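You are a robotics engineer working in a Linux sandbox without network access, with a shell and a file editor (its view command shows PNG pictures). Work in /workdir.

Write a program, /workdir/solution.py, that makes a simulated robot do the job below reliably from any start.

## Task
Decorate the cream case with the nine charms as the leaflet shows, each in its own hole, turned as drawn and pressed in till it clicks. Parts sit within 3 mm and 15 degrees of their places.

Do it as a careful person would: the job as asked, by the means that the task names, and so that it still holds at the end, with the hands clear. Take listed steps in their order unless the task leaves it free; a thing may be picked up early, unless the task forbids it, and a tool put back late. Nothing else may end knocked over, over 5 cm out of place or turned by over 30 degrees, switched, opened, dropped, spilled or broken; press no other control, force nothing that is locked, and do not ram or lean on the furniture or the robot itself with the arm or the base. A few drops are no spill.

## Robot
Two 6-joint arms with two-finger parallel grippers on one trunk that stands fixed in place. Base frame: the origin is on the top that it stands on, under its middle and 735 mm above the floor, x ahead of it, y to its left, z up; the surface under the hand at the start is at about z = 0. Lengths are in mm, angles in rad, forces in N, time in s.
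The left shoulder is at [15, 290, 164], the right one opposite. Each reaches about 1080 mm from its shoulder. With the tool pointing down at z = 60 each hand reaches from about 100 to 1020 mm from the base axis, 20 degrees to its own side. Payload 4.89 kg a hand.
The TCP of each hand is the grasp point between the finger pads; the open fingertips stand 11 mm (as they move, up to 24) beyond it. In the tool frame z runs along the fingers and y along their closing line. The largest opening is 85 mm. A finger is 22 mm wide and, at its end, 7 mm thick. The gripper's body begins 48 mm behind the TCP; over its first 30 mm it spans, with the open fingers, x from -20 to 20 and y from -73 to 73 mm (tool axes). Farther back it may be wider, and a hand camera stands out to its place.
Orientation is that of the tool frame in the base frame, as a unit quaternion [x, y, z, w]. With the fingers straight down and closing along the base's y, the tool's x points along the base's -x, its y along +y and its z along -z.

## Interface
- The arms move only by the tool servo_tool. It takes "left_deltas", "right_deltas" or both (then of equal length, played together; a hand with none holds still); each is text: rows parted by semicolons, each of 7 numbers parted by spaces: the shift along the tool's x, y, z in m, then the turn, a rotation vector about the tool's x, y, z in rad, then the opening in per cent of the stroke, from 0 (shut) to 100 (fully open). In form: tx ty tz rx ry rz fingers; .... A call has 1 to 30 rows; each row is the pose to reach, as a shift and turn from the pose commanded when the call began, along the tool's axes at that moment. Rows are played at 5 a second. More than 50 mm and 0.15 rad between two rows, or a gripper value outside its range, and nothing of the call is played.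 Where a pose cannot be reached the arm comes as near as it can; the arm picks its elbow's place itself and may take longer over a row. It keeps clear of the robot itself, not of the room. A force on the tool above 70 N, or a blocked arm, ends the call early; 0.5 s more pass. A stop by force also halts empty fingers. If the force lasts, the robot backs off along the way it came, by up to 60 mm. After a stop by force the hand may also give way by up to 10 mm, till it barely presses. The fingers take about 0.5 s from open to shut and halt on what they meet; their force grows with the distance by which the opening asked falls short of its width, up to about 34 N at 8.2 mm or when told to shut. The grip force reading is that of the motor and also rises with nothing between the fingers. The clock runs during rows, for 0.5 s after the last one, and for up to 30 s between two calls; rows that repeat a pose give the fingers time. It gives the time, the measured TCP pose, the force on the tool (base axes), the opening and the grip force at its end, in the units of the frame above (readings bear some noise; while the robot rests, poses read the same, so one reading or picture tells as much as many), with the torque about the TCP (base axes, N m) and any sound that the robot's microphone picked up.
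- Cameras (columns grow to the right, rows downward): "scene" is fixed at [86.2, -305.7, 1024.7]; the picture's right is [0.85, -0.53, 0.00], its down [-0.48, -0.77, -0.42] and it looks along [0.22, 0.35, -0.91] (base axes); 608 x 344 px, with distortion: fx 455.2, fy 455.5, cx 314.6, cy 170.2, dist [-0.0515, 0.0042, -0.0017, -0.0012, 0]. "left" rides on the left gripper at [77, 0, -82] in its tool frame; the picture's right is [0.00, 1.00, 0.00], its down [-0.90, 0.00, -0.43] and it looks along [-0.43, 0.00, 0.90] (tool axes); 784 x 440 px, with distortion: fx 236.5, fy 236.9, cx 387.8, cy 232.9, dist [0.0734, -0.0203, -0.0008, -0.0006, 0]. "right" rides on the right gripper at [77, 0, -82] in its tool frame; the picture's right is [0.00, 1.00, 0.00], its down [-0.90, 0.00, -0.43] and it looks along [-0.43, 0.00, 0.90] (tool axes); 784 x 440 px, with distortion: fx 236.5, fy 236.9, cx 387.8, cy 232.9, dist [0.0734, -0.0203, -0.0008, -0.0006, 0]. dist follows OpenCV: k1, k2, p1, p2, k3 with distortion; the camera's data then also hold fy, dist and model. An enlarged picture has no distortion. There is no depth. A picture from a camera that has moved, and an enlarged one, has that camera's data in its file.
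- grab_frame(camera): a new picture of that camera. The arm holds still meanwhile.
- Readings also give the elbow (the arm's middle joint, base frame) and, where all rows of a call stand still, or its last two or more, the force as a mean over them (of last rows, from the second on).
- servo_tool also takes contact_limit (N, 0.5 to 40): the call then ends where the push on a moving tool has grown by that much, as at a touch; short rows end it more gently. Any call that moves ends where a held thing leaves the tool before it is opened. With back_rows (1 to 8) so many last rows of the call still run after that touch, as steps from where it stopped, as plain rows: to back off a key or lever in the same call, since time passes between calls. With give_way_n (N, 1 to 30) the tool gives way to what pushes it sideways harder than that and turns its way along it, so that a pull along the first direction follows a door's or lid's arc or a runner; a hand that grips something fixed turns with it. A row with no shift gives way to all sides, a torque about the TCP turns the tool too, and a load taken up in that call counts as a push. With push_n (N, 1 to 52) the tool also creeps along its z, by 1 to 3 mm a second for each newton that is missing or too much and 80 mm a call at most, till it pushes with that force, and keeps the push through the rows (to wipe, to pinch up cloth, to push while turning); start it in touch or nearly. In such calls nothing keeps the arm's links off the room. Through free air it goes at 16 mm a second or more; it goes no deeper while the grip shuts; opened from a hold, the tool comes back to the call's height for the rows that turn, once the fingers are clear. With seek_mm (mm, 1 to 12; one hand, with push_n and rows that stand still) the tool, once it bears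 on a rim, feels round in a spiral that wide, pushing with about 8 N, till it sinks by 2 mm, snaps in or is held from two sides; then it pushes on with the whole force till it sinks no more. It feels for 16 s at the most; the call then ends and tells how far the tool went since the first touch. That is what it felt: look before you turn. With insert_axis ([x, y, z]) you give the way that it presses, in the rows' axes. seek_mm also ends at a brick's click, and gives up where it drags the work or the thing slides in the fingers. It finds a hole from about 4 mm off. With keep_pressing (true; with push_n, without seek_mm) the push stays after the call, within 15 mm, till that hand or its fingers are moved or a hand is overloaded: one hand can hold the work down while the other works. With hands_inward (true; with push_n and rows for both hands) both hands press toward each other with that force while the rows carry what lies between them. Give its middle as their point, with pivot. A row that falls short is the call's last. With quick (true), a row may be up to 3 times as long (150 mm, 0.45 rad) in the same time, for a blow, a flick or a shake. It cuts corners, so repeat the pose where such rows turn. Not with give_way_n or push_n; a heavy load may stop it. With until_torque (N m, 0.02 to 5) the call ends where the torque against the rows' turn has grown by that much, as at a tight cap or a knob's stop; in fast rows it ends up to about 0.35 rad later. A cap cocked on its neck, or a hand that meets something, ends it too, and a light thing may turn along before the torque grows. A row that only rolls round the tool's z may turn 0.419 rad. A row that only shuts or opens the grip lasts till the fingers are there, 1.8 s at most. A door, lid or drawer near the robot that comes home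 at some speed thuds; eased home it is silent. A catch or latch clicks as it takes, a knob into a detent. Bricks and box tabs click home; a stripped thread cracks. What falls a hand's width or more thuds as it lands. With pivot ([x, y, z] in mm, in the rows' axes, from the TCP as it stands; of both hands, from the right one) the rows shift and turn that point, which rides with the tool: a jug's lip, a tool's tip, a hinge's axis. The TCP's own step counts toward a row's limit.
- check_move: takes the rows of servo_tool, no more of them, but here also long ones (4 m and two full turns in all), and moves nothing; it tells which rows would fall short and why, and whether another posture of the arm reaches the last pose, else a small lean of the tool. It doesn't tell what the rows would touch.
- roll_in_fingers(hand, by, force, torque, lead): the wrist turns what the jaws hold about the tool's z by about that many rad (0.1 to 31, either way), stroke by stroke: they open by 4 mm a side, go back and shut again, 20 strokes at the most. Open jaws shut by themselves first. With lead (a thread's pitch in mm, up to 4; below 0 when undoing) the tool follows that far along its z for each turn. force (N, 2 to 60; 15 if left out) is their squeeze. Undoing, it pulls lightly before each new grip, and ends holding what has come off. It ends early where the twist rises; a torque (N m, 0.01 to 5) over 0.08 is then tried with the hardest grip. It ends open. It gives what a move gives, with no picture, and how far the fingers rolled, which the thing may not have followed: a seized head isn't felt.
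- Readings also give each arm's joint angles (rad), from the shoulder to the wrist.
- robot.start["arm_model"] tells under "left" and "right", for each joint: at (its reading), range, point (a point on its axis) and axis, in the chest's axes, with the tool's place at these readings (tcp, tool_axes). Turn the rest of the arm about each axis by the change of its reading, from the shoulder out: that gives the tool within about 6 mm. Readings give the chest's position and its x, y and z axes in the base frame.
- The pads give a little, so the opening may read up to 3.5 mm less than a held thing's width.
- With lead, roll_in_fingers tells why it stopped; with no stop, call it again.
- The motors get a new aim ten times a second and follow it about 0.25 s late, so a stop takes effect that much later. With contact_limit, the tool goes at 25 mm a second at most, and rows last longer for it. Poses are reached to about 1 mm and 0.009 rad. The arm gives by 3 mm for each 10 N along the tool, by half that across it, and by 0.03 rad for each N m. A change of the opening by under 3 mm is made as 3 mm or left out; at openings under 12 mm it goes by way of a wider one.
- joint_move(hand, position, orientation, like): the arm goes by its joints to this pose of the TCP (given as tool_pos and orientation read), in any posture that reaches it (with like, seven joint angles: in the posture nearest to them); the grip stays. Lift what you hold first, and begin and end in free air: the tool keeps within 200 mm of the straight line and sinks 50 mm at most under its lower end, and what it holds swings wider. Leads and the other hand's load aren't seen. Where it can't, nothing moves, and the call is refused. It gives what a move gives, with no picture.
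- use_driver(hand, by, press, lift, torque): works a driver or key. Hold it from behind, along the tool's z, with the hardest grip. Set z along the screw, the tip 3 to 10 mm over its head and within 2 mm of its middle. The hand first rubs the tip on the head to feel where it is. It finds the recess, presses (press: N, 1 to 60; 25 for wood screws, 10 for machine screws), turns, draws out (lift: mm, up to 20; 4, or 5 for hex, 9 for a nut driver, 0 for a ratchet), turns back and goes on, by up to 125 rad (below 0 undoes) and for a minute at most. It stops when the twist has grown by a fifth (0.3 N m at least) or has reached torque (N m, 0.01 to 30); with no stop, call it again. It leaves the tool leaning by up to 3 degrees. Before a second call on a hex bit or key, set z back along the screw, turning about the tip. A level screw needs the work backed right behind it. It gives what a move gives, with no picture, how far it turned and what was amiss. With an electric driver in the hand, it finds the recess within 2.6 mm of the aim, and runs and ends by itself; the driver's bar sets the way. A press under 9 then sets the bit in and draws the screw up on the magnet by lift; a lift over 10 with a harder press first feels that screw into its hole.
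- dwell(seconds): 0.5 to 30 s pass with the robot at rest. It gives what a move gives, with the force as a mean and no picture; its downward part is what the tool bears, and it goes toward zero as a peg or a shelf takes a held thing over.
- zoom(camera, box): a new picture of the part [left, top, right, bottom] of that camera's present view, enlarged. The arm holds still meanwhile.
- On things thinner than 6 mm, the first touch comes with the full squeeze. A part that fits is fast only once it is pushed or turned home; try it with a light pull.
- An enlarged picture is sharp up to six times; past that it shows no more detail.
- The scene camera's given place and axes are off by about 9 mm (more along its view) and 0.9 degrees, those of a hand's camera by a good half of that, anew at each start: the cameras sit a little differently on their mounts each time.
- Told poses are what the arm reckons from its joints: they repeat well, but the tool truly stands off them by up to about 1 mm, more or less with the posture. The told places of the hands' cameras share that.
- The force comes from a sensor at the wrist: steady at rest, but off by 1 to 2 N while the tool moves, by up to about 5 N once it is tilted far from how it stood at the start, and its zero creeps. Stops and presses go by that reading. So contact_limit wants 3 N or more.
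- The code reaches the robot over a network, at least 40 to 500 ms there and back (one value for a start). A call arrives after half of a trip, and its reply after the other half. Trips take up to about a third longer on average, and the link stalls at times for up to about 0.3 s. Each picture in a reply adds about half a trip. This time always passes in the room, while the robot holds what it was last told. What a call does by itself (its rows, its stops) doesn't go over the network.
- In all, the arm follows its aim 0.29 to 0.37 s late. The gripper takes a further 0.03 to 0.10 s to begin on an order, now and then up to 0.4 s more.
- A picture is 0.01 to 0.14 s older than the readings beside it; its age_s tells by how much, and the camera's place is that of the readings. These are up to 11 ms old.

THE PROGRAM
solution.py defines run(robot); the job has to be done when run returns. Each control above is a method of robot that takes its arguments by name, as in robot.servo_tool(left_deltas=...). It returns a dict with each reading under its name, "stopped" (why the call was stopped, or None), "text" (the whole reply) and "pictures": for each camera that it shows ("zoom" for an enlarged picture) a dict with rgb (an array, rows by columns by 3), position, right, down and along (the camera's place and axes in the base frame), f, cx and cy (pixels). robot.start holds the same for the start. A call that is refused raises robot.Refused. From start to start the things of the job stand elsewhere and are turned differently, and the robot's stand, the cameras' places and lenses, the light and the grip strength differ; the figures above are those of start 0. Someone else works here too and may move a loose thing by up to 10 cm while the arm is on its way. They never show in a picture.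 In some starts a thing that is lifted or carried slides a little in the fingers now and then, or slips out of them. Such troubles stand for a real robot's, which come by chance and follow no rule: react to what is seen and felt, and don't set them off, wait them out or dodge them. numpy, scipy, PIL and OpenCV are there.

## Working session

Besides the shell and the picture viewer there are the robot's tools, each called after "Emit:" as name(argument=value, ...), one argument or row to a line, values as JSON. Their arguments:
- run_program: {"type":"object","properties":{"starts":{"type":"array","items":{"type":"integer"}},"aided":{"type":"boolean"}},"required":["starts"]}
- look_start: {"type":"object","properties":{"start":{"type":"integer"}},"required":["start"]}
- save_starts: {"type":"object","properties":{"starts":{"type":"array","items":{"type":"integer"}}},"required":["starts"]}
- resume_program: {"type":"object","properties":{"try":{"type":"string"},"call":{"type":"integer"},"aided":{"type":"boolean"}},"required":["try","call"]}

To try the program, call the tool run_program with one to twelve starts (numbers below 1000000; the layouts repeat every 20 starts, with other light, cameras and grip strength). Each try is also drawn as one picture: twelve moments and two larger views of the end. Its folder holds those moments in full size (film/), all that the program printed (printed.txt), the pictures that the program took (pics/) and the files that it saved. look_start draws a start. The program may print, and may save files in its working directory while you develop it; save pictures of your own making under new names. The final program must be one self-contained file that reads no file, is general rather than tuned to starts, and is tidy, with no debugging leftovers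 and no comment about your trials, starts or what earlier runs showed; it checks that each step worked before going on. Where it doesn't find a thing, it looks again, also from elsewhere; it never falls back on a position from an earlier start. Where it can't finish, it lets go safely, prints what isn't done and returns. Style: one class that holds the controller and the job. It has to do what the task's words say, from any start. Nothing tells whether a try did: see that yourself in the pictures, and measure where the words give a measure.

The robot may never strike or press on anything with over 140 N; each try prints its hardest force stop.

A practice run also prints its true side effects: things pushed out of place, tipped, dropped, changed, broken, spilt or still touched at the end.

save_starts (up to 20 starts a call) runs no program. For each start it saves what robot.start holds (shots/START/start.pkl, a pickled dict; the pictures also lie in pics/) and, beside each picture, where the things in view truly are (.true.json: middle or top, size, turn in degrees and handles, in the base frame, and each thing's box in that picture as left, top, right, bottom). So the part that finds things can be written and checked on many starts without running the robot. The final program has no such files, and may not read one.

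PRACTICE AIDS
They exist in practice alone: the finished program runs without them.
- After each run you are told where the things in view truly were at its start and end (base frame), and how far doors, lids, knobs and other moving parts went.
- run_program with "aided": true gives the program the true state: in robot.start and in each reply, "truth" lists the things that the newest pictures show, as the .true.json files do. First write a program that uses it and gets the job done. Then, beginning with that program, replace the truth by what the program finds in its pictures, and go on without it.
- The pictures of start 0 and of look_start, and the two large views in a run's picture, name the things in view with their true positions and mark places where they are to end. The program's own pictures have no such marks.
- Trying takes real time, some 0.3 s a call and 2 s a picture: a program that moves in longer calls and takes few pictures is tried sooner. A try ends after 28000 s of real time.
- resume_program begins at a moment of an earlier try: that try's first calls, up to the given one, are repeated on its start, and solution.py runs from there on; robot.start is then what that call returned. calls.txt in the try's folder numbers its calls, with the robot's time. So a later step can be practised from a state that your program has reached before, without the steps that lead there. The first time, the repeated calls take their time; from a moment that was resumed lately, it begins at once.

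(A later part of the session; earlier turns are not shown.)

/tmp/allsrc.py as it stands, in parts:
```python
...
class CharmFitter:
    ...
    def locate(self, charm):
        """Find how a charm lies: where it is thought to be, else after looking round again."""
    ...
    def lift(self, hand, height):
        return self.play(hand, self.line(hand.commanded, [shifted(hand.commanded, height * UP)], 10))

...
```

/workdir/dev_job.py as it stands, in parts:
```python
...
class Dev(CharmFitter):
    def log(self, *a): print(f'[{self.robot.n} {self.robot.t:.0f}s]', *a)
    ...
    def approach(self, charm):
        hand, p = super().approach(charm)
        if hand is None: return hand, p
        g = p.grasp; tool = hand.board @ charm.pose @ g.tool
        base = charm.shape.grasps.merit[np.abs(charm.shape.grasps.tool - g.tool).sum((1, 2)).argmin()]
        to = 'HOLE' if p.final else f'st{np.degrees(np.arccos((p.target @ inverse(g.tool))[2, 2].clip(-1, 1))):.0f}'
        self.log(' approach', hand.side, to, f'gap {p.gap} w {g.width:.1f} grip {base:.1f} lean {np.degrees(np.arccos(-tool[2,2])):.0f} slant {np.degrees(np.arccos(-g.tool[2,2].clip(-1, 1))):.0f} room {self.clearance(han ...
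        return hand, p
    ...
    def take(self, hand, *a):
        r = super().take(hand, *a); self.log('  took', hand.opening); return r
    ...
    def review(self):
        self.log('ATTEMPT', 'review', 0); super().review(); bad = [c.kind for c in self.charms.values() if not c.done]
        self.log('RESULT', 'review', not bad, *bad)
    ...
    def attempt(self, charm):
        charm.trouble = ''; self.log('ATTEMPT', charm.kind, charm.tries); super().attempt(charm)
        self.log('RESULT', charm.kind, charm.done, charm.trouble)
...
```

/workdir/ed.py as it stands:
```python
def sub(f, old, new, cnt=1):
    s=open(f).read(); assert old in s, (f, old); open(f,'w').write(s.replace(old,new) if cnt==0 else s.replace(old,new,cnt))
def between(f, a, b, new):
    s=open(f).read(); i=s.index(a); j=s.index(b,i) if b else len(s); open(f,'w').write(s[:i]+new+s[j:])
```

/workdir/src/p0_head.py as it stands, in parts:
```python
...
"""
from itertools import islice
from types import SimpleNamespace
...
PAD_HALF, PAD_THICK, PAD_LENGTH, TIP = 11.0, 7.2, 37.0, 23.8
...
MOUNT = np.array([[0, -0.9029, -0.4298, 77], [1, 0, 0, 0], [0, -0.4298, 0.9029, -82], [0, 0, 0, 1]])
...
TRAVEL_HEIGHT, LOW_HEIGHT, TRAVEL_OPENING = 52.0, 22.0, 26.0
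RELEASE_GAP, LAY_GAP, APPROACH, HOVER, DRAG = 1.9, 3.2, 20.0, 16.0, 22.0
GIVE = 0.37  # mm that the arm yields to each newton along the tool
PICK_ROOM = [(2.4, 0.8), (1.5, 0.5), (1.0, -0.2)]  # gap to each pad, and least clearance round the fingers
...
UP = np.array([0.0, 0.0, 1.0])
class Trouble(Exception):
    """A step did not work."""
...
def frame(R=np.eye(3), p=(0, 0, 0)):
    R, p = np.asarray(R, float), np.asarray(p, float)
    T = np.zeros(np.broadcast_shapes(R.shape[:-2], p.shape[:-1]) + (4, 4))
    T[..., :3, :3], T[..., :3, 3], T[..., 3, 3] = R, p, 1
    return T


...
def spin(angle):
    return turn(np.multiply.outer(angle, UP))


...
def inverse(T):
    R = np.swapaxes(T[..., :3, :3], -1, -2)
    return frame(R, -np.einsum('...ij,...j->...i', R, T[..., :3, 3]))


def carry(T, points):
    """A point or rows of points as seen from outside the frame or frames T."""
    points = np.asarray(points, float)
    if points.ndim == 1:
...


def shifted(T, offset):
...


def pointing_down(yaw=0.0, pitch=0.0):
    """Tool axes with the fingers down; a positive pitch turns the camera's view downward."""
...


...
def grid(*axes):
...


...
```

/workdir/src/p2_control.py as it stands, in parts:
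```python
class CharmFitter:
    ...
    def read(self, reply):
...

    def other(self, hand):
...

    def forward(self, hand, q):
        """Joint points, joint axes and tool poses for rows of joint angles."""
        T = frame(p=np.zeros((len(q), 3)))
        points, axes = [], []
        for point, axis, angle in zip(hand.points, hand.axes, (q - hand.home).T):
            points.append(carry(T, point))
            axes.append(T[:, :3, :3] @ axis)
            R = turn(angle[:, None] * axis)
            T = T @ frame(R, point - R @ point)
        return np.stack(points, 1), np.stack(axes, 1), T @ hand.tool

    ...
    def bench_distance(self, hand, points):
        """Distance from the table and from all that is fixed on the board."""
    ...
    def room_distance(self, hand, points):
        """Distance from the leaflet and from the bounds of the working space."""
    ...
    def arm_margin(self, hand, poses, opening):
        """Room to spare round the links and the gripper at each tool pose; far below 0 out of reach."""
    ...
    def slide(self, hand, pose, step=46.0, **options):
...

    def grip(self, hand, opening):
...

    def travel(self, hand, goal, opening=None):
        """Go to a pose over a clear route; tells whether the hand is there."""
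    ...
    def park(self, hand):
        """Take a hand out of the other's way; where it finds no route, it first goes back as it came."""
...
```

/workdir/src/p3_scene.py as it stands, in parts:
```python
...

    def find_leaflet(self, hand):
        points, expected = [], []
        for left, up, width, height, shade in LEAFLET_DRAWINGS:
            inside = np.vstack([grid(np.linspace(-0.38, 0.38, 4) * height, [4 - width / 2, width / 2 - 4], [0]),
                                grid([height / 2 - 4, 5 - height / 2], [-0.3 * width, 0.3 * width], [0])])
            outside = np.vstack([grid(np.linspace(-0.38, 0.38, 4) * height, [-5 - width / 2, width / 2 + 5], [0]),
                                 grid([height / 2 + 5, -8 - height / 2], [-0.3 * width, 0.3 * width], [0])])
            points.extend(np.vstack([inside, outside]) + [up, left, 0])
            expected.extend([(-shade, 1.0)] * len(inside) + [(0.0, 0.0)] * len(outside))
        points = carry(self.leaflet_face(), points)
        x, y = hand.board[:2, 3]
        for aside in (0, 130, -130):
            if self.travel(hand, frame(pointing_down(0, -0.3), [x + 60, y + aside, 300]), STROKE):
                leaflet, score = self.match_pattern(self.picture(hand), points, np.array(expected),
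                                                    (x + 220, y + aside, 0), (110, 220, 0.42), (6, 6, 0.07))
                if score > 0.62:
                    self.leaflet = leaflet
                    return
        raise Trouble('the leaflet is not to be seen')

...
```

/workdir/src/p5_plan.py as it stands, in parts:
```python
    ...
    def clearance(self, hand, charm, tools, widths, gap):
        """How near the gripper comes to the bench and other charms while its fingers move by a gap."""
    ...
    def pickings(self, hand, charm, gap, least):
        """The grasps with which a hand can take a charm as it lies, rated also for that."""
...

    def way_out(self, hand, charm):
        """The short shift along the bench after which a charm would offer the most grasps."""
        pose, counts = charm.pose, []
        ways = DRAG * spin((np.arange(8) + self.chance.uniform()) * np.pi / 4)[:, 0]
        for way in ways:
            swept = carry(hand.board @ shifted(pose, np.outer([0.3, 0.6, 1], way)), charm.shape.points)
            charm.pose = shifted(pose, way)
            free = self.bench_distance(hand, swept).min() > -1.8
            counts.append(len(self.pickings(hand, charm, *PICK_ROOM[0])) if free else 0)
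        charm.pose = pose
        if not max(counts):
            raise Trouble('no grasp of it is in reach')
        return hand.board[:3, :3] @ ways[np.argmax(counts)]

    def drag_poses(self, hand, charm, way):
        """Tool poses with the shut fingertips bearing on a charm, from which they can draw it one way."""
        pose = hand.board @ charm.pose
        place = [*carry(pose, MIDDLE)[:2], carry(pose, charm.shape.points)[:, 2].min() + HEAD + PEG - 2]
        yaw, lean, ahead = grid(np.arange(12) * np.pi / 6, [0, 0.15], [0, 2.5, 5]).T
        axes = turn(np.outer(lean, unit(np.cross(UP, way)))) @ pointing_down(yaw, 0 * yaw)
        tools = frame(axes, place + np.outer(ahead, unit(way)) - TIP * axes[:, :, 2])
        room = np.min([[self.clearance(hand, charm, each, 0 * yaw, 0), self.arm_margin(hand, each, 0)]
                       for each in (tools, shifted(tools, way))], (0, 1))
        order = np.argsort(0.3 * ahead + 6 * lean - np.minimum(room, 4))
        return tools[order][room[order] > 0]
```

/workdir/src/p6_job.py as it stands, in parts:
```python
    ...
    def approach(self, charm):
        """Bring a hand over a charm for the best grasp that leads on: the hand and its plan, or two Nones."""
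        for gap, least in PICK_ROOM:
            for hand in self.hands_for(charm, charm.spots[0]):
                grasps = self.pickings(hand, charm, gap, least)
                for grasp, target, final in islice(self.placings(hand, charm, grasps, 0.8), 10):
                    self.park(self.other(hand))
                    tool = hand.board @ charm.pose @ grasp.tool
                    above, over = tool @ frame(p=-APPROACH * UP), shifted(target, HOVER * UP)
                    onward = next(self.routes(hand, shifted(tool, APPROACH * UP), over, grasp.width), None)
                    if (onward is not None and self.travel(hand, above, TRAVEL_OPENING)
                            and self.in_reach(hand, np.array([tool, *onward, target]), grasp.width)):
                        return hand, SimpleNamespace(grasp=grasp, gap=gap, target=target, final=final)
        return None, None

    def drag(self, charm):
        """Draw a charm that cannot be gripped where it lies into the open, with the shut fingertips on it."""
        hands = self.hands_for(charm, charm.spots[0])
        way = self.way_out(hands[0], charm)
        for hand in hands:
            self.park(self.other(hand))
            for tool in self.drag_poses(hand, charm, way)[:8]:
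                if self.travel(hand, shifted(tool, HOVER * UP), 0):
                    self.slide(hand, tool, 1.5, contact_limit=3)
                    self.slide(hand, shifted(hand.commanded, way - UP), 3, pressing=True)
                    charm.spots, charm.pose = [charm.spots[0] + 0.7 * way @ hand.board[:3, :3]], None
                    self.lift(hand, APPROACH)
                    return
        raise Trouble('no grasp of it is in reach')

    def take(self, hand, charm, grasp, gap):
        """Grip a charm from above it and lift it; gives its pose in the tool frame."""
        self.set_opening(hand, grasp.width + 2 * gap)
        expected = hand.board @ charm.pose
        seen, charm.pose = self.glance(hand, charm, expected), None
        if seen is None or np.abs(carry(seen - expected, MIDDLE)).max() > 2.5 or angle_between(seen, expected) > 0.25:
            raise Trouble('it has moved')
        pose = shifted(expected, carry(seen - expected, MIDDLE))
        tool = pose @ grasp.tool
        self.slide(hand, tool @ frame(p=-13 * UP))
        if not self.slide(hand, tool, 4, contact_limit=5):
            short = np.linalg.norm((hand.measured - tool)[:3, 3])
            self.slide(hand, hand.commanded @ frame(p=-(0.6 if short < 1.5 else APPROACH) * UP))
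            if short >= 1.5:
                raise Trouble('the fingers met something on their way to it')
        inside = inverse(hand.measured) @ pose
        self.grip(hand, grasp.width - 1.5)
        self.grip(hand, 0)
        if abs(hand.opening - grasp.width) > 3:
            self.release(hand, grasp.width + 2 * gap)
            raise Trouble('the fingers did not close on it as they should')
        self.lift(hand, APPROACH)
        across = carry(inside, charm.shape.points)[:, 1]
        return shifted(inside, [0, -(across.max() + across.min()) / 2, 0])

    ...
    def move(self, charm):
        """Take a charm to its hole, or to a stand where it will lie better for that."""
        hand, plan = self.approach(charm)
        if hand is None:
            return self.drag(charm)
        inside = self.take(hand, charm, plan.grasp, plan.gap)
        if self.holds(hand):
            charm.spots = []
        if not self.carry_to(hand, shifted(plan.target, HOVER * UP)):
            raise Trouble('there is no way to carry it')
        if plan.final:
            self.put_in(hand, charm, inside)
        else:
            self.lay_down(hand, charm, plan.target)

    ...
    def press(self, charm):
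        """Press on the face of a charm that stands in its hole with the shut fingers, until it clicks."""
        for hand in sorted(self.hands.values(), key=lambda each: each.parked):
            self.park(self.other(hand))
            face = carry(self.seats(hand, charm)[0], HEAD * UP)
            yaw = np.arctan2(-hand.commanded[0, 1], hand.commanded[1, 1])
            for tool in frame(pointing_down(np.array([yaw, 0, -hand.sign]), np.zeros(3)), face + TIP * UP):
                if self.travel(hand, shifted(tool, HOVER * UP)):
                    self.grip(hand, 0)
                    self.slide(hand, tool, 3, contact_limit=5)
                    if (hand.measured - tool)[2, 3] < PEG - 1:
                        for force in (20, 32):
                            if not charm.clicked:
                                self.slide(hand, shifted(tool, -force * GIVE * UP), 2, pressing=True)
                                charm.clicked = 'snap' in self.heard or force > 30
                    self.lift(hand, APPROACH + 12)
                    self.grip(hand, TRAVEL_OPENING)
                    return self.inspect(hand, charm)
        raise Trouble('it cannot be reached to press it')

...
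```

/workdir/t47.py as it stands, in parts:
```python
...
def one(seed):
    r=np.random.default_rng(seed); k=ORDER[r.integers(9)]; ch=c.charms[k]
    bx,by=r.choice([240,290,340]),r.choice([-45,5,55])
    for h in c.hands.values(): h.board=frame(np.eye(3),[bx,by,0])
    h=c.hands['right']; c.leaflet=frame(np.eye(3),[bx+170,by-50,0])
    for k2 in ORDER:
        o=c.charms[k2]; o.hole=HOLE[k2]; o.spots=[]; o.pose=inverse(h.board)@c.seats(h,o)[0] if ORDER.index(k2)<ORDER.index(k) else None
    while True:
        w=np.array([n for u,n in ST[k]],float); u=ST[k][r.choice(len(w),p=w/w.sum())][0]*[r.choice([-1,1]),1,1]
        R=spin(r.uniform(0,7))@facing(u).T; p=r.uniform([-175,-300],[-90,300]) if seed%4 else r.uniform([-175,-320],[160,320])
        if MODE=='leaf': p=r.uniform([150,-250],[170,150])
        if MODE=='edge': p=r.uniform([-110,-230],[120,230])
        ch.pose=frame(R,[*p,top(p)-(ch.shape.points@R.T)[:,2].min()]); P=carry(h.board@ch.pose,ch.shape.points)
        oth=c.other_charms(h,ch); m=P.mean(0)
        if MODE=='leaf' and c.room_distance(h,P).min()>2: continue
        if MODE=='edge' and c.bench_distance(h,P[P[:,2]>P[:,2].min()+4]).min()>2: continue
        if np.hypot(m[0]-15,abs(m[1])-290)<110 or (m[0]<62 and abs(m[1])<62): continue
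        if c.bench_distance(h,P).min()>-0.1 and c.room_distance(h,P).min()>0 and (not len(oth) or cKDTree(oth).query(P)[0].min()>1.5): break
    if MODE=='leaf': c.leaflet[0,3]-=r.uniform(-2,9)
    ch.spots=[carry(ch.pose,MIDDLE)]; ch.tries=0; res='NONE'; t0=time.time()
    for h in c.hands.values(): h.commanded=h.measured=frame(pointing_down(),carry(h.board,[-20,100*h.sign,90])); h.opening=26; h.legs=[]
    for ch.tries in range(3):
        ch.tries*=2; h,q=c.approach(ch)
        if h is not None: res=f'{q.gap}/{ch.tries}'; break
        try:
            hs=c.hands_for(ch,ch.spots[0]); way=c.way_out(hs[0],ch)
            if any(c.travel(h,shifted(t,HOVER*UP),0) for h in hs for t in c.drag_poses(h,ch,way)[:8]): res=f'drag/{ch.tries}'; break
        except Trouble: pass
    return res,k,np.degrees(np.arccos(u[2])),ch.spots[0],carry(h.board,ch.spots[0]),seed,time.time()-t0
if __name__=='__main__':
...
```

```bash
cd /workdir; export OMP_NUM_THREADS=1 OPENBLAS_NUM_THREADS=1; sed -i "s/ch.spots\[0\],carry(h.board,ch.spots\[0\]),seed/ch.spots[0],carry(c.hands['left'].board,ch.spots[0]),seed/" t47.py; timeout 280 python t47.py 100 leaf 2>&1 | tail -3; timeout 280 python t47.py 140 edge 2>&1 | tail -3
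```

```text
Counter({'2.4/0': 48, 'drag/0': 24, 'NONE': 22, '1.0/0': 3, 'drag/2': 2, 'drag/4': 1}) max t 5.433268308639526
13:ar90(504,-97) 15:ar90(504,72) 21:he90(500,-123) 28:cl33(503,-240) 38:he90(453,-15) 45:ar37(454,88) 47:fl179(500,-173) 49:fl32(453,134) 52:ar90(453,-192) 53:he34(402,162) 57:fl90(503,-55) 61:di36(454,83) 64:ra90(505,32) 70:cl179(450,-83) 75:cl90(405,84) 87:cl33(451,-96) 88:ra90(401,84) 90:cl179(450,-82) 92:ra180(451,97) 95:ra90(456,-24) 97:st90(501,-6) 99:ar34(452,-85)
Counter({'2.4/0': 118, '1.0/0': 13, 'drag/0': 5, '1.5/0': 3, 'drag/4': 1}) max t 2.433363914489746
```

```bash
cd /workdir; export OMP_NUM_THREADS=1 OPENBLAS_NUM_THREADS=1; cat > e.py <<'E'
from ed import *
sub('src/p5_plan.py',"""        room = np.min([[self.clearance(hand, charm, each, 0 * yaw, 0), self.arm_margin(hand, each, 0)]
                       for each in (tools, shifted(tools, way))], (0, 1))
""","""        room = np.min([[self.clearance(hand, charm, each, 0 * yaw, 0),
                        self.arm_margin(hand, shifted(each, HOVER * UP), 0)]
                       for each in (tools, shifted(tools, way))], (0, 1))
""")
sub('src/p5_plan.py',"np.minimum(room, 4))","np.minimum(room, 8) / 2)")
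E
PYTHONPATH=. python e.py;  timeout 280 python t47.py 100 leaf 2>&1 | tail -3
```

```text
Counter({'2.4/0': 48, 'drag/0': 39, 'NONE': 8, '1.0/0': 3, 'drag/2': 1, 'drag/4': 1}) max t 4.936283588409424
28:cl33(503,-240) 38:he90(453,-15) 45:ar37(454,88) 61:di36(454,83) 64:ra90(505,32) 87:cl33(451,-96) 95:ra90(456,-24) 99:ar34(452,-85)
```

```bash
cd /workdir; export OMP_NUM_THREADS=1 OPENBLAS_NUM_THREADS=1; cat > e.py <<'E'
from ed import *
sub('src/p5_plan.py',"""        ways = DRAG * spin((np.arange(8) + self.chance.uniform()) * np.pi / 4)[:, 0]
""","""        length, bearing = grid(DRAG_LENGTHS, (np.arange(8) + self.chance.uniform()) * np.pi / 4).T
        ways = length[:, None] * spin(bearing)[:, 0]
""")
sub('src/p0_head.py',"RELEASE_GAP, LAY_GAP, APPROACH, HOVER, DRAG = 1.9, 3.2, 20.0, 16.0, 22.0","RELEASE_GAP, LAY_GAP, APPROACH, HOVER = 1.9, 3.2, 20.0, 16.0\nDRAG_LENGTHS = (12.0, 22.0)")
E
PYTHONPATH=. python e.py;  timeout 280 python t47.py 100 leaf 2>&1 | tail -3
cat > dev_drag_tail.py <<'E'

class Drag(Dev):
    def plant(self, kind, local, yaw, force=True):
        charm = self.charms[kind]; self.log('ATTEMPT plant', kind); self.locate(charm); hand, plan = self.approach(charm)
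        inside = self.take(hand, charm, plan.grasp, plan.gap)
        tool = frame(pointing_down(yaw), carry(hand.board, local) + (TIP + 9) * UP)
        for k in range(8):
            if self.travel(hand, shifted(tool, 25 * UP)): break
        self.slide(hand, tool, 4, contact_limit=4); self.grip(hand, 26); self.lift(hand, 30)
        charm.spots = [np.array(local) + 7 * UP]; self.log('RESULT plant True')
        self.forced = force
        while charm.tries < 7 and not charm.done: self.attempt(charm)
    def approach(self, charm):
        if getattr(self, 'forced', 0): self.forced = 0; return None, None
        return super().approach(charm)
    def decorate(self):
        if getattr(self, 'once', 0): return
        self.once = 1
        t = self.robot.T['charm case leaflet']; h = self.hands['left']
        self.log('LEAFLET', carry(inverse(self.leaflet), t['centre']).round(1))
        def foot(y): return carry(inverse(h.board), carry(frame(spin(np.radians(t['yaw'] + 90)), [*t['centre'][:2], 0]), [-96.5 - 10, y, 0]))
        self.plant('flower', foot(-60), 0)
        self.plant('star', foot(-150), 0)
        self.plant('heart', [20, -78, 6], np.pi / 2)
        self.plant('diamond', foot(60), 0)
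        self.plant('clover', [-20, 55, 14], np.pi / 2)
        self.plant('raindrop', foot(-170), 0)
    def review(self): pass
Dev = Drag
E
cat dev_job.py dev_drag_tail.py > dev_tmp.py; ./mk.sh dev_tmp.py
```

```text
Counter({'2.4/0': 48, 'drag/0': 40, 'NONE': 8, '1.0/0': 3, 'drag/2': 1}) max t 7.768930196762085
28:cl33(503,-240) 38:he90(453,-15) 45:ar37(454,88) 61:di36(454,83) 64:ra90(505,32) 87:cl33(451,-96) 95:ra90(456,-24) 99:ar34(452,-85)
```

Emit:
run_program(
  starts=[33],
  aided=true,
)

```text
start 33: the program ran to its end; ended at 979 s after 744 calls; force stops 0; side effects: none; picture: runs/032_start33/film.png
truly, at the start (base frame, mm): red heart charm middle [250.0, -85.0, 12.0], turned 103.0 degrees; yellow star charm middle [129.0, -127.0, 12.0], turned 130.0 degrees; pink flower charm middle [115.0, -44.0, 12.0], turned 50.0 degrees; green clover charm middle [113.0, -185.0, 12.0], turned -29.0 degrees; blue raindrop charm middle [335.0, -91.0, 12.0], turned -5.0 degrees; purple diamond charm middle [112.0, 46.0, 12.0], turned -41.0 degrees; black arrow charm middle [257.0, -250.0, 12.0], turned 107.0 degrees; orange sun charm middle [307.0, 287.0, 6.0], turned -108.0 degrees; teal hexagon charm middle [269.0, 242.0, 12.0], turned -10.0 degrees; charm case leaflet middle [507.0, 67.0, 133.0], turned -89.0 degrees; cream charm case middle [240.0, 5.0, 25.0], turned -90.0 degrees; charm stand middle [245.0, 162.0, 12.0], turned -90.0 degrees; steel case form middle [240.0, 5.0, 17.0], turned -90.0 degrees; charm case board middle [240.0, 5.0, 3.0], turned -90.0 degrees
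truly, at the end (base frame, mm): red heart charm middle [273.0, 27.0, 34.0], turned -90.0 degrees; yellow star charm middle [274.0, -18.0, 34.0], turned -162.0 degrees; pink flower charm middle [255.0, 5.0, 34.0], turned -90.0 degrees; green clover charm middle [235.0, 27.0, 34.0], turned 88.0 degrees; blue raindrop charm middle [236.0, -17.0, 34.0], turned -88.0 degrees; purple diamond charm middle [390.0, 129.0, 6.0], turned 62.0 degrees; black arrow charm middle [257.0, -250.0, 12.0], turned 107.0 degrees; orange sun charm middle [307.0, 287.0, 6.0], turned -108.0 degrees; teal hexagon charm middle [269.0, 242.0, 12.0], turned -10.0 degrees; charm stand middle [245.0, 162.0, 12.0], turned -90.0 degrees; charm stand middle [245.0, -152.0, 12.0], turned -90.0 degrees; charm case leaflet middle [503.0, 132.0, 133.0], turned -93.0 degrees
```

```bash
cd /workdir; python lg.py -a runs/032_* | cut -c1-260; cat runs/032_start33/printed.txt | tail -5; ls runs/032_start33 runs/032_start33/film
```

```text
== runs/032_start33
96 LEAFLET [ 98.9   1.1 133. ]
96 plant flower: nb r HOLE w16.3 g3.6 l10 s10 r5.7 [118 False {'contact_limit': 4} to go [ 0.5 -0.1 -7.3] F [-0.1 0.2 0.3] op 16.8 row 7 (right hand): CONTACT] => True
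120 flower 0: t8 DRAG from [164.   1.   8.] TO [156.   1.   8.] => False
137 flower 1: t1 l HOLE w16.3 g5.0 l1 s0 r6.2 => True
175 plant star: nb r HOLE w17.4 g4.8 l0 s0 r2.9 => True
202 star 0: NOTFOUND S S t34 DRAG from [132. -64.  14.] TO [147. -61.  14.] => False
260 star 1: t29 r HOLE w18.3 g2.4 l29 s0 r4.6 => True
298 plant heart: nb r st20 w16.3 g-2.3 l22 s20 r1.0 => True
323 heart 0: t30 DRAG from [ 19. -78.  14.] TO [ 13. -84.  14.] => False
338 heart 1: t90 r st51 w8.0 g1.9 l16 s90 r4.1 DOWN 0.1 [-1.3 -0.3  2.7] => False
364 heart 2: t30 r HOLE w17.9 g1.2 l10 s20 r2.6 => True
404 plant diamond: nb l HOLE w12.0 g4.0 l10 s10 r5.7 [428 False {'contact_limit': 4} to go [ 0.1 0.6 -6.9] F [0.2 0.1 1.1] op 12.4 row 7 (left hand): CONTACT] => True
430 diamond 0: t38 DRAG from [146. 118.   7.] TO [149. 126.   7.] => False
445 diamond 1: t40 DRAG from [149. 125.   8.] => False no grasp of it is in reach
454 diamond 2: t39 DRAG from [149. 125.   8.] => False no grasp of it is in reach
463 diamond 3: t39 DRAG from [149. 125.   7.] => False no grasp of it is in reach
472 diamond 4: t40 DRAG from [149. 125.   8.] => False no grasp of it is in reach
481 diamond 5: t38 DRAG from [149. 125.   7.] => False no grasp of it is in reach
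490 diamond 6: t39 DRAG from [149. 125.   8.] => False no grasp of it is in reach
499 plant clover: nb r HOLE w15.6 g2.2 l21 s20 r5.8 => True
525 clover 0: t31 DRAG from [-20.  62.  24.] TO [-14.  76.  24.] => False
542 clover 1: t89 l st50 w8.0 g4.8 l1 s90 r4.5 DOWN 0.9 [0.1 0.5 1.1] => False
568 clover 2: t29 l HOLE w15.6 g2.2 l9 s20 r4.0 SLID(1.4,13) SEEK => True
606 plant raindrop: nb r st50 w18.2 g1.5 l6 s90 r0.8 => True
634 raindrop 0: t90 DRAG from [ 172. -112.    7.] TO [ 159. -103.    7.] => False
648 raindrop 1: t179 r st100 w18.6 g1.5 l49 s130 r2.0 DOWN -1.3 [1.4 0.6 0.7] => False
677 raindrop 2: t90 r st50 w8.0 g4.4 l1 s90 r9.0 DOWN -0.6 [-0.7  0.5  2. ] => False
704 raindrop 3: t36 r HOLE w18.6 g0.3 l11 s30 r1.9 => True
Not pressed in: diamond, arrow, sun, hexagon.
END he0 st0 fl0 cl-2 ra2 di-28Z6.0 ar-163Z12.0 su12Z6.0 he20Z12.0 done 5 tries 21 cpu 111
runs/032_start33:
calls.txt
checks.pkl
film
film.png
glances.pkl
log.txt
pics
printed.txt
solution.py

runs/032_start33/film:
00_0s.png
01_33s.png
02_72s.png
03_113s.png
04_161s.png
05_227s.png
06_319s.png
07_440s.png
08_608s.png
09_714s.png
10_836s.png
11_979s.png
```

View /workdir/runs/032_start33/film.png

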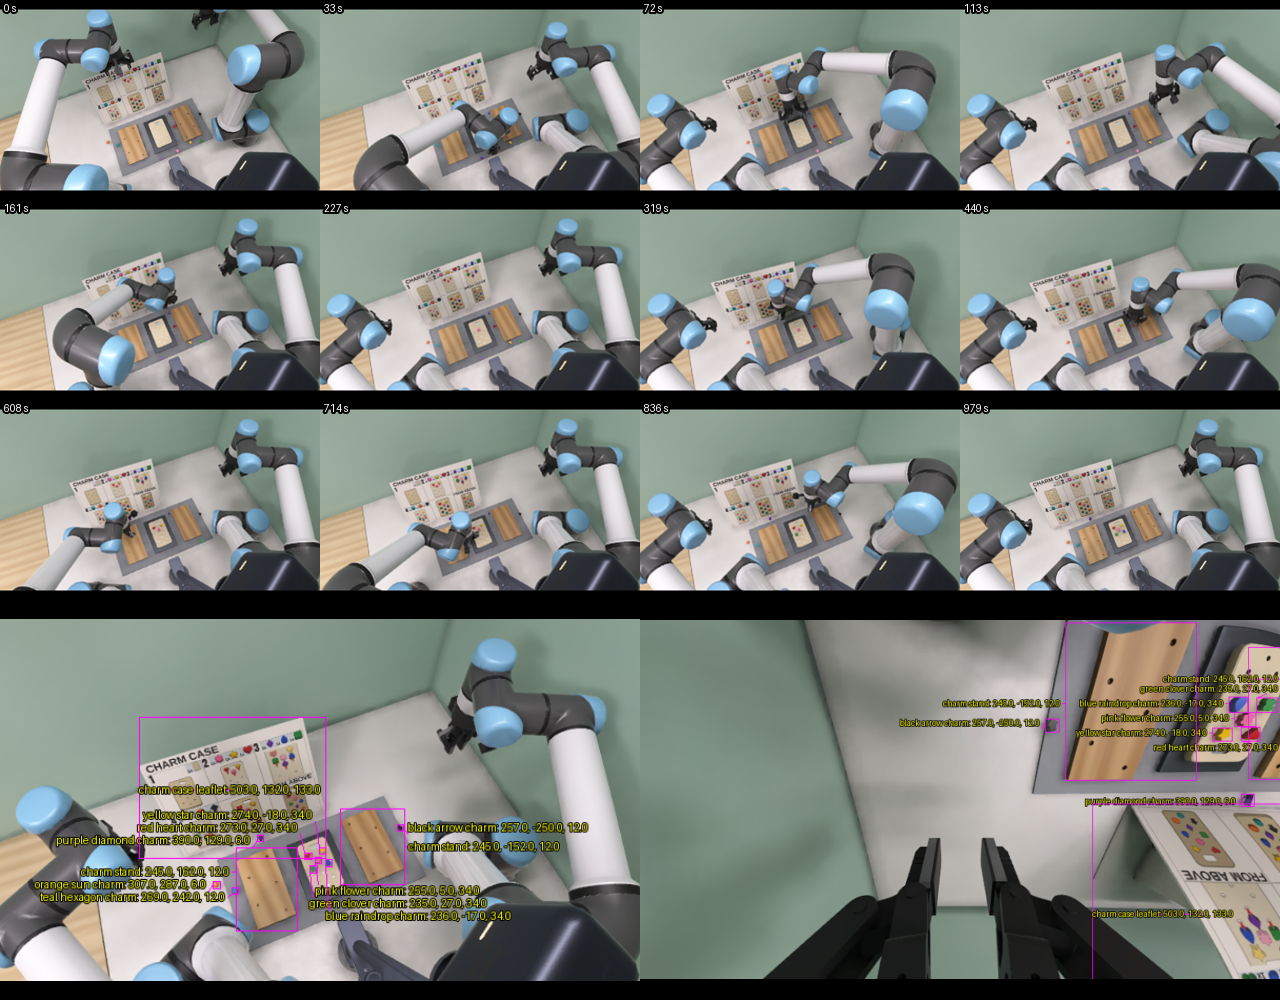

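```bash
cd /workdir; export OMP_NUM_THREADS=1 OPENBLAS_NUM_THREADS=1; cat > e.py <<'E'
from ed import *
between('src/p5_plan.py',"    def way_out(","    def drag_poses(",'''    def ways_out(self, hand, charm):
        """Short, free shifts of a charm along the bench; first those after which it offers the most grasps."""
        pose, ways = charm.pose, []
        room = self.room_distance(hand, carry(hand.board @ pose, charm.shape.points)).min()
        for length, bearing in grid(DRAG_LENGTHS, (np.arange(12) + self.chance.uniform()) * np.pi / 6):
            way = length * spin(bearing)[0]
            swept = carry(hand.board @ shifted(pose, np.outer([0.3, 0.6, 1], way)), charm.shape.points)
            if self.bench_distance(hand, swept).min() > -1.8 and self.room_distance(hand, swept).min() > min(room, 3):
                charm.pose = shifted(pose, way)
                merit = len(self.pickings(hand, charm, *PICK_ROOM[0])) + self.chance.uniform(0, length)
                ways.append((merit, hand.board[:3, :3] @ way))
        charm.pose = pose
        return [way for _, way in sorted(ways, key=lambda each: -each[0])]

''')
between('src/p6_job.py',"        way = self.way_out(","    def take(",'''        for way, hand in product(self.ways_out(hands[0], charm)[:4], hands):
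            for tool in self.drag_poses(hand, charm, way)[:6]:
                self.park(self.other(hand))
                if self.travel(hand, shifted(tool, HOVER * UP), 0):
                    self.slide(hand, tool, 1.5, contact_limit=3)
                    self.slide(hand, shifted(hand.commanded, way - UP), 3, pressing=True)
                    charm.spots, charm.pose = [charm.spots[0] + 0.7 * way @ hand.board[:3, :3]], None
                    self.lift(hand, APPROACH)
                    return

''')
sub('src/p6_job.py',"""        return None, None

    def drag""","""        self.drag(charm)
        raise Trouble('no grasp of it is in reach')

    def drag""")
sub('src/p6_job.py','''the hand and its plan, or two Nones."""''','''gives the hand and its plan."""''')
sub('src/p6_job.py',"""        if hand is None:
            return self.drag(charm)
""","")
sub('src/p0_head.py',"from itertools import islice","from itertools import islice, product")
sub('src/p3_scene.py',"""    def find_leaflet(self, hand):
""","""    def find_leaflet(self, hand):
        \"\"\"Note where the leaflet stands; it is loose, so this is done anew after any trouble.\"\"\"
""")
sub('src/p3_scene.py',"""        x, y = hand.board[:2, 3]
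        for aside in (0, 130, -130):""","""        x, y = hand.board[:2, 3]
        self.park(self.other(hand))
        for aside in (0, 130, -130):""")
sub('src/p3_scene.py',"""        raise Trouble('the leaflet is not to be seen')""","""        if self.leaflet is None:
            raise Trouble('the leaflet is not to be seen')""")
sub('src/p6_job.py',"""        try:
            self.locate(charm)
""","""        try:
            if charm.trouble:
                self.find_leaflet(self.hands_at_hand()[0])
            charm.trouble = ''
            self.locate(charm)
""")
for f in ('src/p4_find.py','src/p6_job.py'):
    s=open(f).read().replace("sorted(self.hands.values(), key=lambda each: each.parked)","self.nearest_hands()").replace("hands_at_hand","nearest_hands"); open(f,'w').write(s)
sub('src/p2_control.py',"""    def forward(self""","""    def nearest_hands(self):
        \"\"\"Both hands, first the one that is out over the bench.\"\"\"
        return sorted(self.hands.values(), key=lambda hand: hand.parked)

    def forward(self""")
sub('dev_job.py',"charm.trouble = ''; self.log('ATTEMPT'","self.log('ATTEMPT'")
sub('dev_job.py',"""        if hand is None: return hand, p
""","")
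sub('dev_job.py',"""    def take(self""","""    def find_leaflet(self, hand):
        super().find_leaflet(hand); t = self.robot.T.get('charm case leaflet')
        if t and hand.mount is not MOUNT:
            e = carry(inverse(self.leaflet), t['centre'])[:2] - [98, 0]; self.log(' LEAFLET' if np.abs(e).max() > 9 else ' leaflet', hand.side, e.round(1))
    def take(self""")
sub('dev_drag_tail.py',"self.forced = 0; return None, None","self.forced = 0; self.drag(charm); raise Trouble('forced')")
E
PYTHONPATH=. python e.py; cat dev_job.py dev_drag_tail.py > dev_tmp.py; ./mk.sh dev_tmp.py; grep -n "nearest_hands" src/*.py | wc -l; python -c "import solution"
```

```text
6
```

Emit:
run_program(
  starts=[33,2],
  aided=true,
)

```text
start 33: the program ran to its end; ended at 1056 s after 805 calls; force stops 0; side effects: none; picture: runs/033_start33/film.png
truly, at the start (base frame, mm): red heart charm middle [250.0, -85.0, 12.0], turned 103.0 degrees; yellow star charm middle [129.0, -127.0, 12.0], turned 130.0 degrees; pink flower charm middle [115.0, -44.0, 12.0], turned 50.0 degrees; green clover charm middle [113.0, -185.0, 12.0], turned -29.0 degrees; blue raindrop charm middle [335.0, -91.0, 12.0], turned -5.0 degrees; purple diamond charm middle [112.0, 46.0, 12.0], turned -41.0 degrees; black arrow charm middle [257.0, -250.0, 12.0], turned 107.0 degrees; orange sun charm middle [307.0, 287.0, 6.0], turned -108.0 degrees; teal hexagon charm middle [269.0, 242.0, 12.0], turned -10.0 degrees; charm case leaflet middle [507.0, 67.0, 133.0], turned -89.0 degrees; cream charm case middle [240.0, 5.0, 25.0], turned -90.0 degrees; charm stand middle [245.0, 162.0, 12.0], turned -90.0 degrees; steel case form middle [240.0, 5.0, 17.0], turned -90.0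 degrees; charm case board middle [240.0, 5.0, 3.0], turned -90.0 degrees
truly, at the end (base frame, mm): red heart charm middle [273.0, 27.0, 34.0], turned -87.0 degrees; yellow star charm middle [272.0, -17.0, 34.0], turned 55.0 degrees; pink flower charm middle [254.0, 5.0, 34.0], turned -148.0 degrees; green clover charm middle [235.0, 27.0, 34.0], turned -179.0 degrees; blue raindrop charm middle [236.0, -17.0, 34.0], turned -92.0 degrees; purple diamond charm middle [216.0, 5.0, 34.0], turned -90.0 degrees; black arrow charm middle [257.0, -250.0, 12.0], turned 107.0 degrees; orange sun charm middle [307.0, 287.0, 6.0], turned -108.0 degrees; teal hexagon charm middle [299.0, 235.0, 12.0], turned -12.0 degrees; charm stand middle [245.0, 163.0, 12.0], turned -90.0 degrees; charm stand middle [245.0, -152.0, 12.0], turned -90.0 degrees; charm case leaflet middle [510.0, 67.0, 133.0], turned -89.0 degrees

start 2: the program ran to its end; ended at 1126 s after 858 calls; force stops 0; side effects: none; picture: runs/033_start2/film.png
truly, at the start (base frame, mm): red heart charm middle [418.0, -133.0, 12.0], turned -147.0 degrees; yellow star charm middle [170.0, 59.0, 12.0], turned -15.0 degrees; green clover charm middle [192.0, 243.0, 12.0], turned 93.0 degrees; blue raindrop charm middle [419.0, -174.0, 12.0], turned 100.0 degrees; purple diamond charm middle [406.0, 250.0, 12.0], turned 37.0 degrees; black arrow charm middle [276.0, -249.0, 12.0], turned 40.0 degrees; orange sun charm middle [362.0, 303.0, 6.0], turned 78.0 degrees; teal hexagon charm middle [283.0, 247.0, 12.0], turned -116.0 degrees; charm case leaflet middle [558.0, 59.0, 133.0], turned -86.0 degrees; cream charm case middle [290.0, 5.0, 25.0], turned -90.0 degrees; charm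 stand middle [295.0, 163.0, 12.0], turned -90.0 degrees; steel case form middle [290.0, 5.0, 17.0], turned -90.0 degrees; charm case board middle [290.0, 5.0, 3.0], turned -90.0 degrees; charm stand middle [295.0, -152.0, 12.0], turned -90.0 degrees
truly, at the end (base frame, mm): red heart charm middle [323.0, 27.0, 34.0], turned -90.0 degrees; yellow star charm middle [322.0, -18.0, 34.0], turned 126.0 degrees; pink flower charm middle [304.0, 5.0, 34.0], turned 92.0 degrees; green clover charm middle [285.0, 27.0, 34.0], turned 0.0 degrees; blue raindrop charm middle [286.0, -17.0, 34.0], turned -90.0 degrees; purple diamond charm middle [266.0, 5.0, 34.0], turned 92.0 degrees; black arrow charm middle [276.0, -249.0, 12.0], turned 40.0 degrees; orange sun charm middle [362.0, 303.0, 6.0], turned 78.0 degrees; teal hexagon charm middle [283.0, 247.0, 12.0], turned -116.0 degrees; charm stand middle [295.0, -152.0, 12.0], turned -90.0 degrees; charm stand middle [295.0, 163.0, 12.0], turned -90.0 degrees
```

```bash
cd /workdir; python lg.py -a runs/033_* | grep -v plant | cut -c1-200; grep -h " leaflet " runs/033_*/log.txt | sed 's/.*leaflet//' | tr '\n' ' '
```

```text
== runs/033_start2
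37 leaflet left [0.4 1.2]
90 LEAFLET [ 98.4   1.2 133. ]
114 flower 0: t90 DRAG from [170. -18.   8.] TO [165. -33.   8.] => False forced
128 flower 1: t90 r st50 w18.1 g3.1 l10 s100 r4.6 [149 False {'contact_limit': 5} to go [-0.1 -0.2 -2. ] F [-0.6 0.6 -0.5] op 22.8 row 4 (right hand): CONTACT] => False the fingers met something on th
150 flower 2: t90 r st50 w18.1 g3.2 l1 s90 r5.3 DOWN 0.3 [ 0.8 -0.9 -0.4] => False
182 flower 3: t28 r HOLE w18.1 g3.0 l28 s0 r4.7 => True
250 star 0: t0 DRAG from [ 171. -103.    8.] TO [159. -94.   8.] => False forced
267 star 1: t0 r HOLE w17.4 g5.0 l0 s0 r6.3 => True
342 heart 0: t90 DRAG from [ 26. -77.  12.] TO [ 19. -82.  12.] => False forced
357 heart 1: t90 r st50 w8.0 g4.8 l4 s90 r3.6 DOWN -0.1 [-0.5 -0.3  0.8] => False
387 heart 2: t43 r HOLE w15.6 g1.2 l34 s10 r1.5 => True
451 diamond 0: t29 DRAG from [162. 111.   8.] TO [147. 108.   8.] => False forced
465 diamond 1: t40 DRAG from [160. 114.   7.] TO [158. 130.   7.] => False no grasp of it is in reach
483 diamond 2: t94 l st50 w8.0 g2.3 l52 s90 r4.9 DOWN 0.1 [ 0.4 -0.4  0.6] => False
515 diamond 3: t40 l HOLE w12.0 g1.6 l30 s10 r2.5 => True
579 clover 0: t91 DRAG from [-6. 54. 24.] TO [-5. 69. 24.] => False forced
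593 clover 1: t179 l st100 w15.6 g1.0 l40 s140 r2.3 DOWN -0.8 [ 0.4 -0.6  0.8] => False
623 clover 2: t30 l HOLE w15.6 g4.7 l30 s0 r3.0 SEEK => True
693 raindrop 0: t1 DRAG from [ 172. -123.    8.] TO [ 164. -136.    8.] => False forced
707 raindrop 1: t0 r HOLE w14.5 g3.8 l0 s0 r7.3 GNONE => False it has moved
724 raindrop 2: NOTFOUND S S t179 r st100 w15.4 g-0.5 l59 s120 r1.8 DOWN -0.1 [-1.2 -0.4  1.1] => False
792 raindrop 3: t92 r st50 w8.0 g4.4 l18 s90 r8.9 DOWN 0.1 [ 0.1 -1.2 -0.3] => False
819 raindrop 4: t27 r HOLE w14.5 g3.3 l17 s10 r2.9 => True
Not pressed in: arrow, sun, hexagon.
END he0 st0 fl2 cl0 ra0 di2 ar130Z12.0 su-12Z6.0 he-26Z12.0 done 6 tries 21 cpu 110
== runs/033_start33
40 leaflet left [2.2 0.6]
96 LEAFLET [100.2   0.6 133. ]
120 flower 0: t29 DRAG from [162.  -2.   8.] TO [154. -15.   8.] => False forced
137 flower 1: t29 l HOLE w16.3 g3.4 l29 s0 r1.7 => True
209 star 0: t1 DRAG from [167. -91.   8.] TO [158. -91.   8.] => False forced
223 star 1: t0 r HOLE w17.4 g5.0 l0 s0 r6.2 => True
289 heart 0: t31 DRAG from [ 19. -78.  14.] TO [  5. -84.  14.] => False forced
304 heart 1: t27 r HOLE w15.6 g1.1 l17 s20 r1.7 => True
371 diamond 0: t38 DRAG from [162. 118.   7.] TO [155. 105.   7.] => False forced
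386 diamond 1: t90 DRAG from [159. 106.   7.] TO [147.  96.   7.] => False no grasp of it is in reach
404 diamond 2: t179 l st100 w12.0 g2.7 l51 s130 r1.7 DOWN -1.1 [-1.4 -1.1  0.4] => False
435 diamond 3: t90 l st53 w8.0 g3.6 l22 s90 r8.1 DOWN -1.7 [1.5 1.3 1. ] => False
462 diamond 4: t38 l HOLE w12.0 g4.5 l38 s0 r1.7 [484 False {} to go [ 0.5 0.1 -0.4] F [-0.2 -0.2 0.8] op 0.0 row 20 (left hand): the held thing left the tool] => False it slipped out of the fingers
484 diamond 5: S S t1 => True
559 clover 0: t31 DRAG from [-20.  62.  24.] TO [-23.  77.  24.] => False forced
576 clover 1: t55 l HOLE w15.6 g1.0 l15 s40 r2.2 => True
646 raindrop 0: t90 DRAG from [ 169. -108.    6.] TO [ 153. -110.    6.] => False forced
660 raindrop 1: t179 r st100 w18.8 g1.2 l51 s130 r2.1 DOWN -1.5 [ 0.9  0.  -0.1] => False
693 raindrop 2: t90 r st50 w8.0 g4.4 l0 s90 r9.0 [715 False {} to go [-14.2 16.6 -19.3] F [0. 0. 0.4] op 0.0 row 9 (right hand): the held thing left the tool] => False it slipped out of the fingers
715 raindrop 3: S S t80 r st30 w14.5 g2.8 l5 s80 r3.1 DOWN -0.3 [-0.7  0.5  3.5] => False
773 raindrop 4: t27 r HOLE w14.5 g2.7 l8 s30 r3.9 SEEK snap => True
Not pressed in: arrow, sun, hexagon.
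END he3 st1 fl2 cl1 ra-2 di0 ar-163Z12.0 su12Z6.0 he18Z12.0 done 6 tries 19 cpu 96
 left [0.4 1.2]  right [ 1.3 -0.6]  right [0.6 1.1]  right [0.9 1.1]  right [0.5 0.4]  left [0.6 1. ]  left [-0.1  1. ]  left [1.6 0.6]  right [1.9 0.3]  right [1.9 0.6]  left [2.2 0.6]  left [1.2 0.9]  right [ 0.6 -0.1]  right [ 1.  -0.1]  left [1.8 1.5]  left [1.5 1. ]  left [1.8 1. ]  left [1.9 1.4]  right [0.5 0.7]  right [1.6 0.6] 
```

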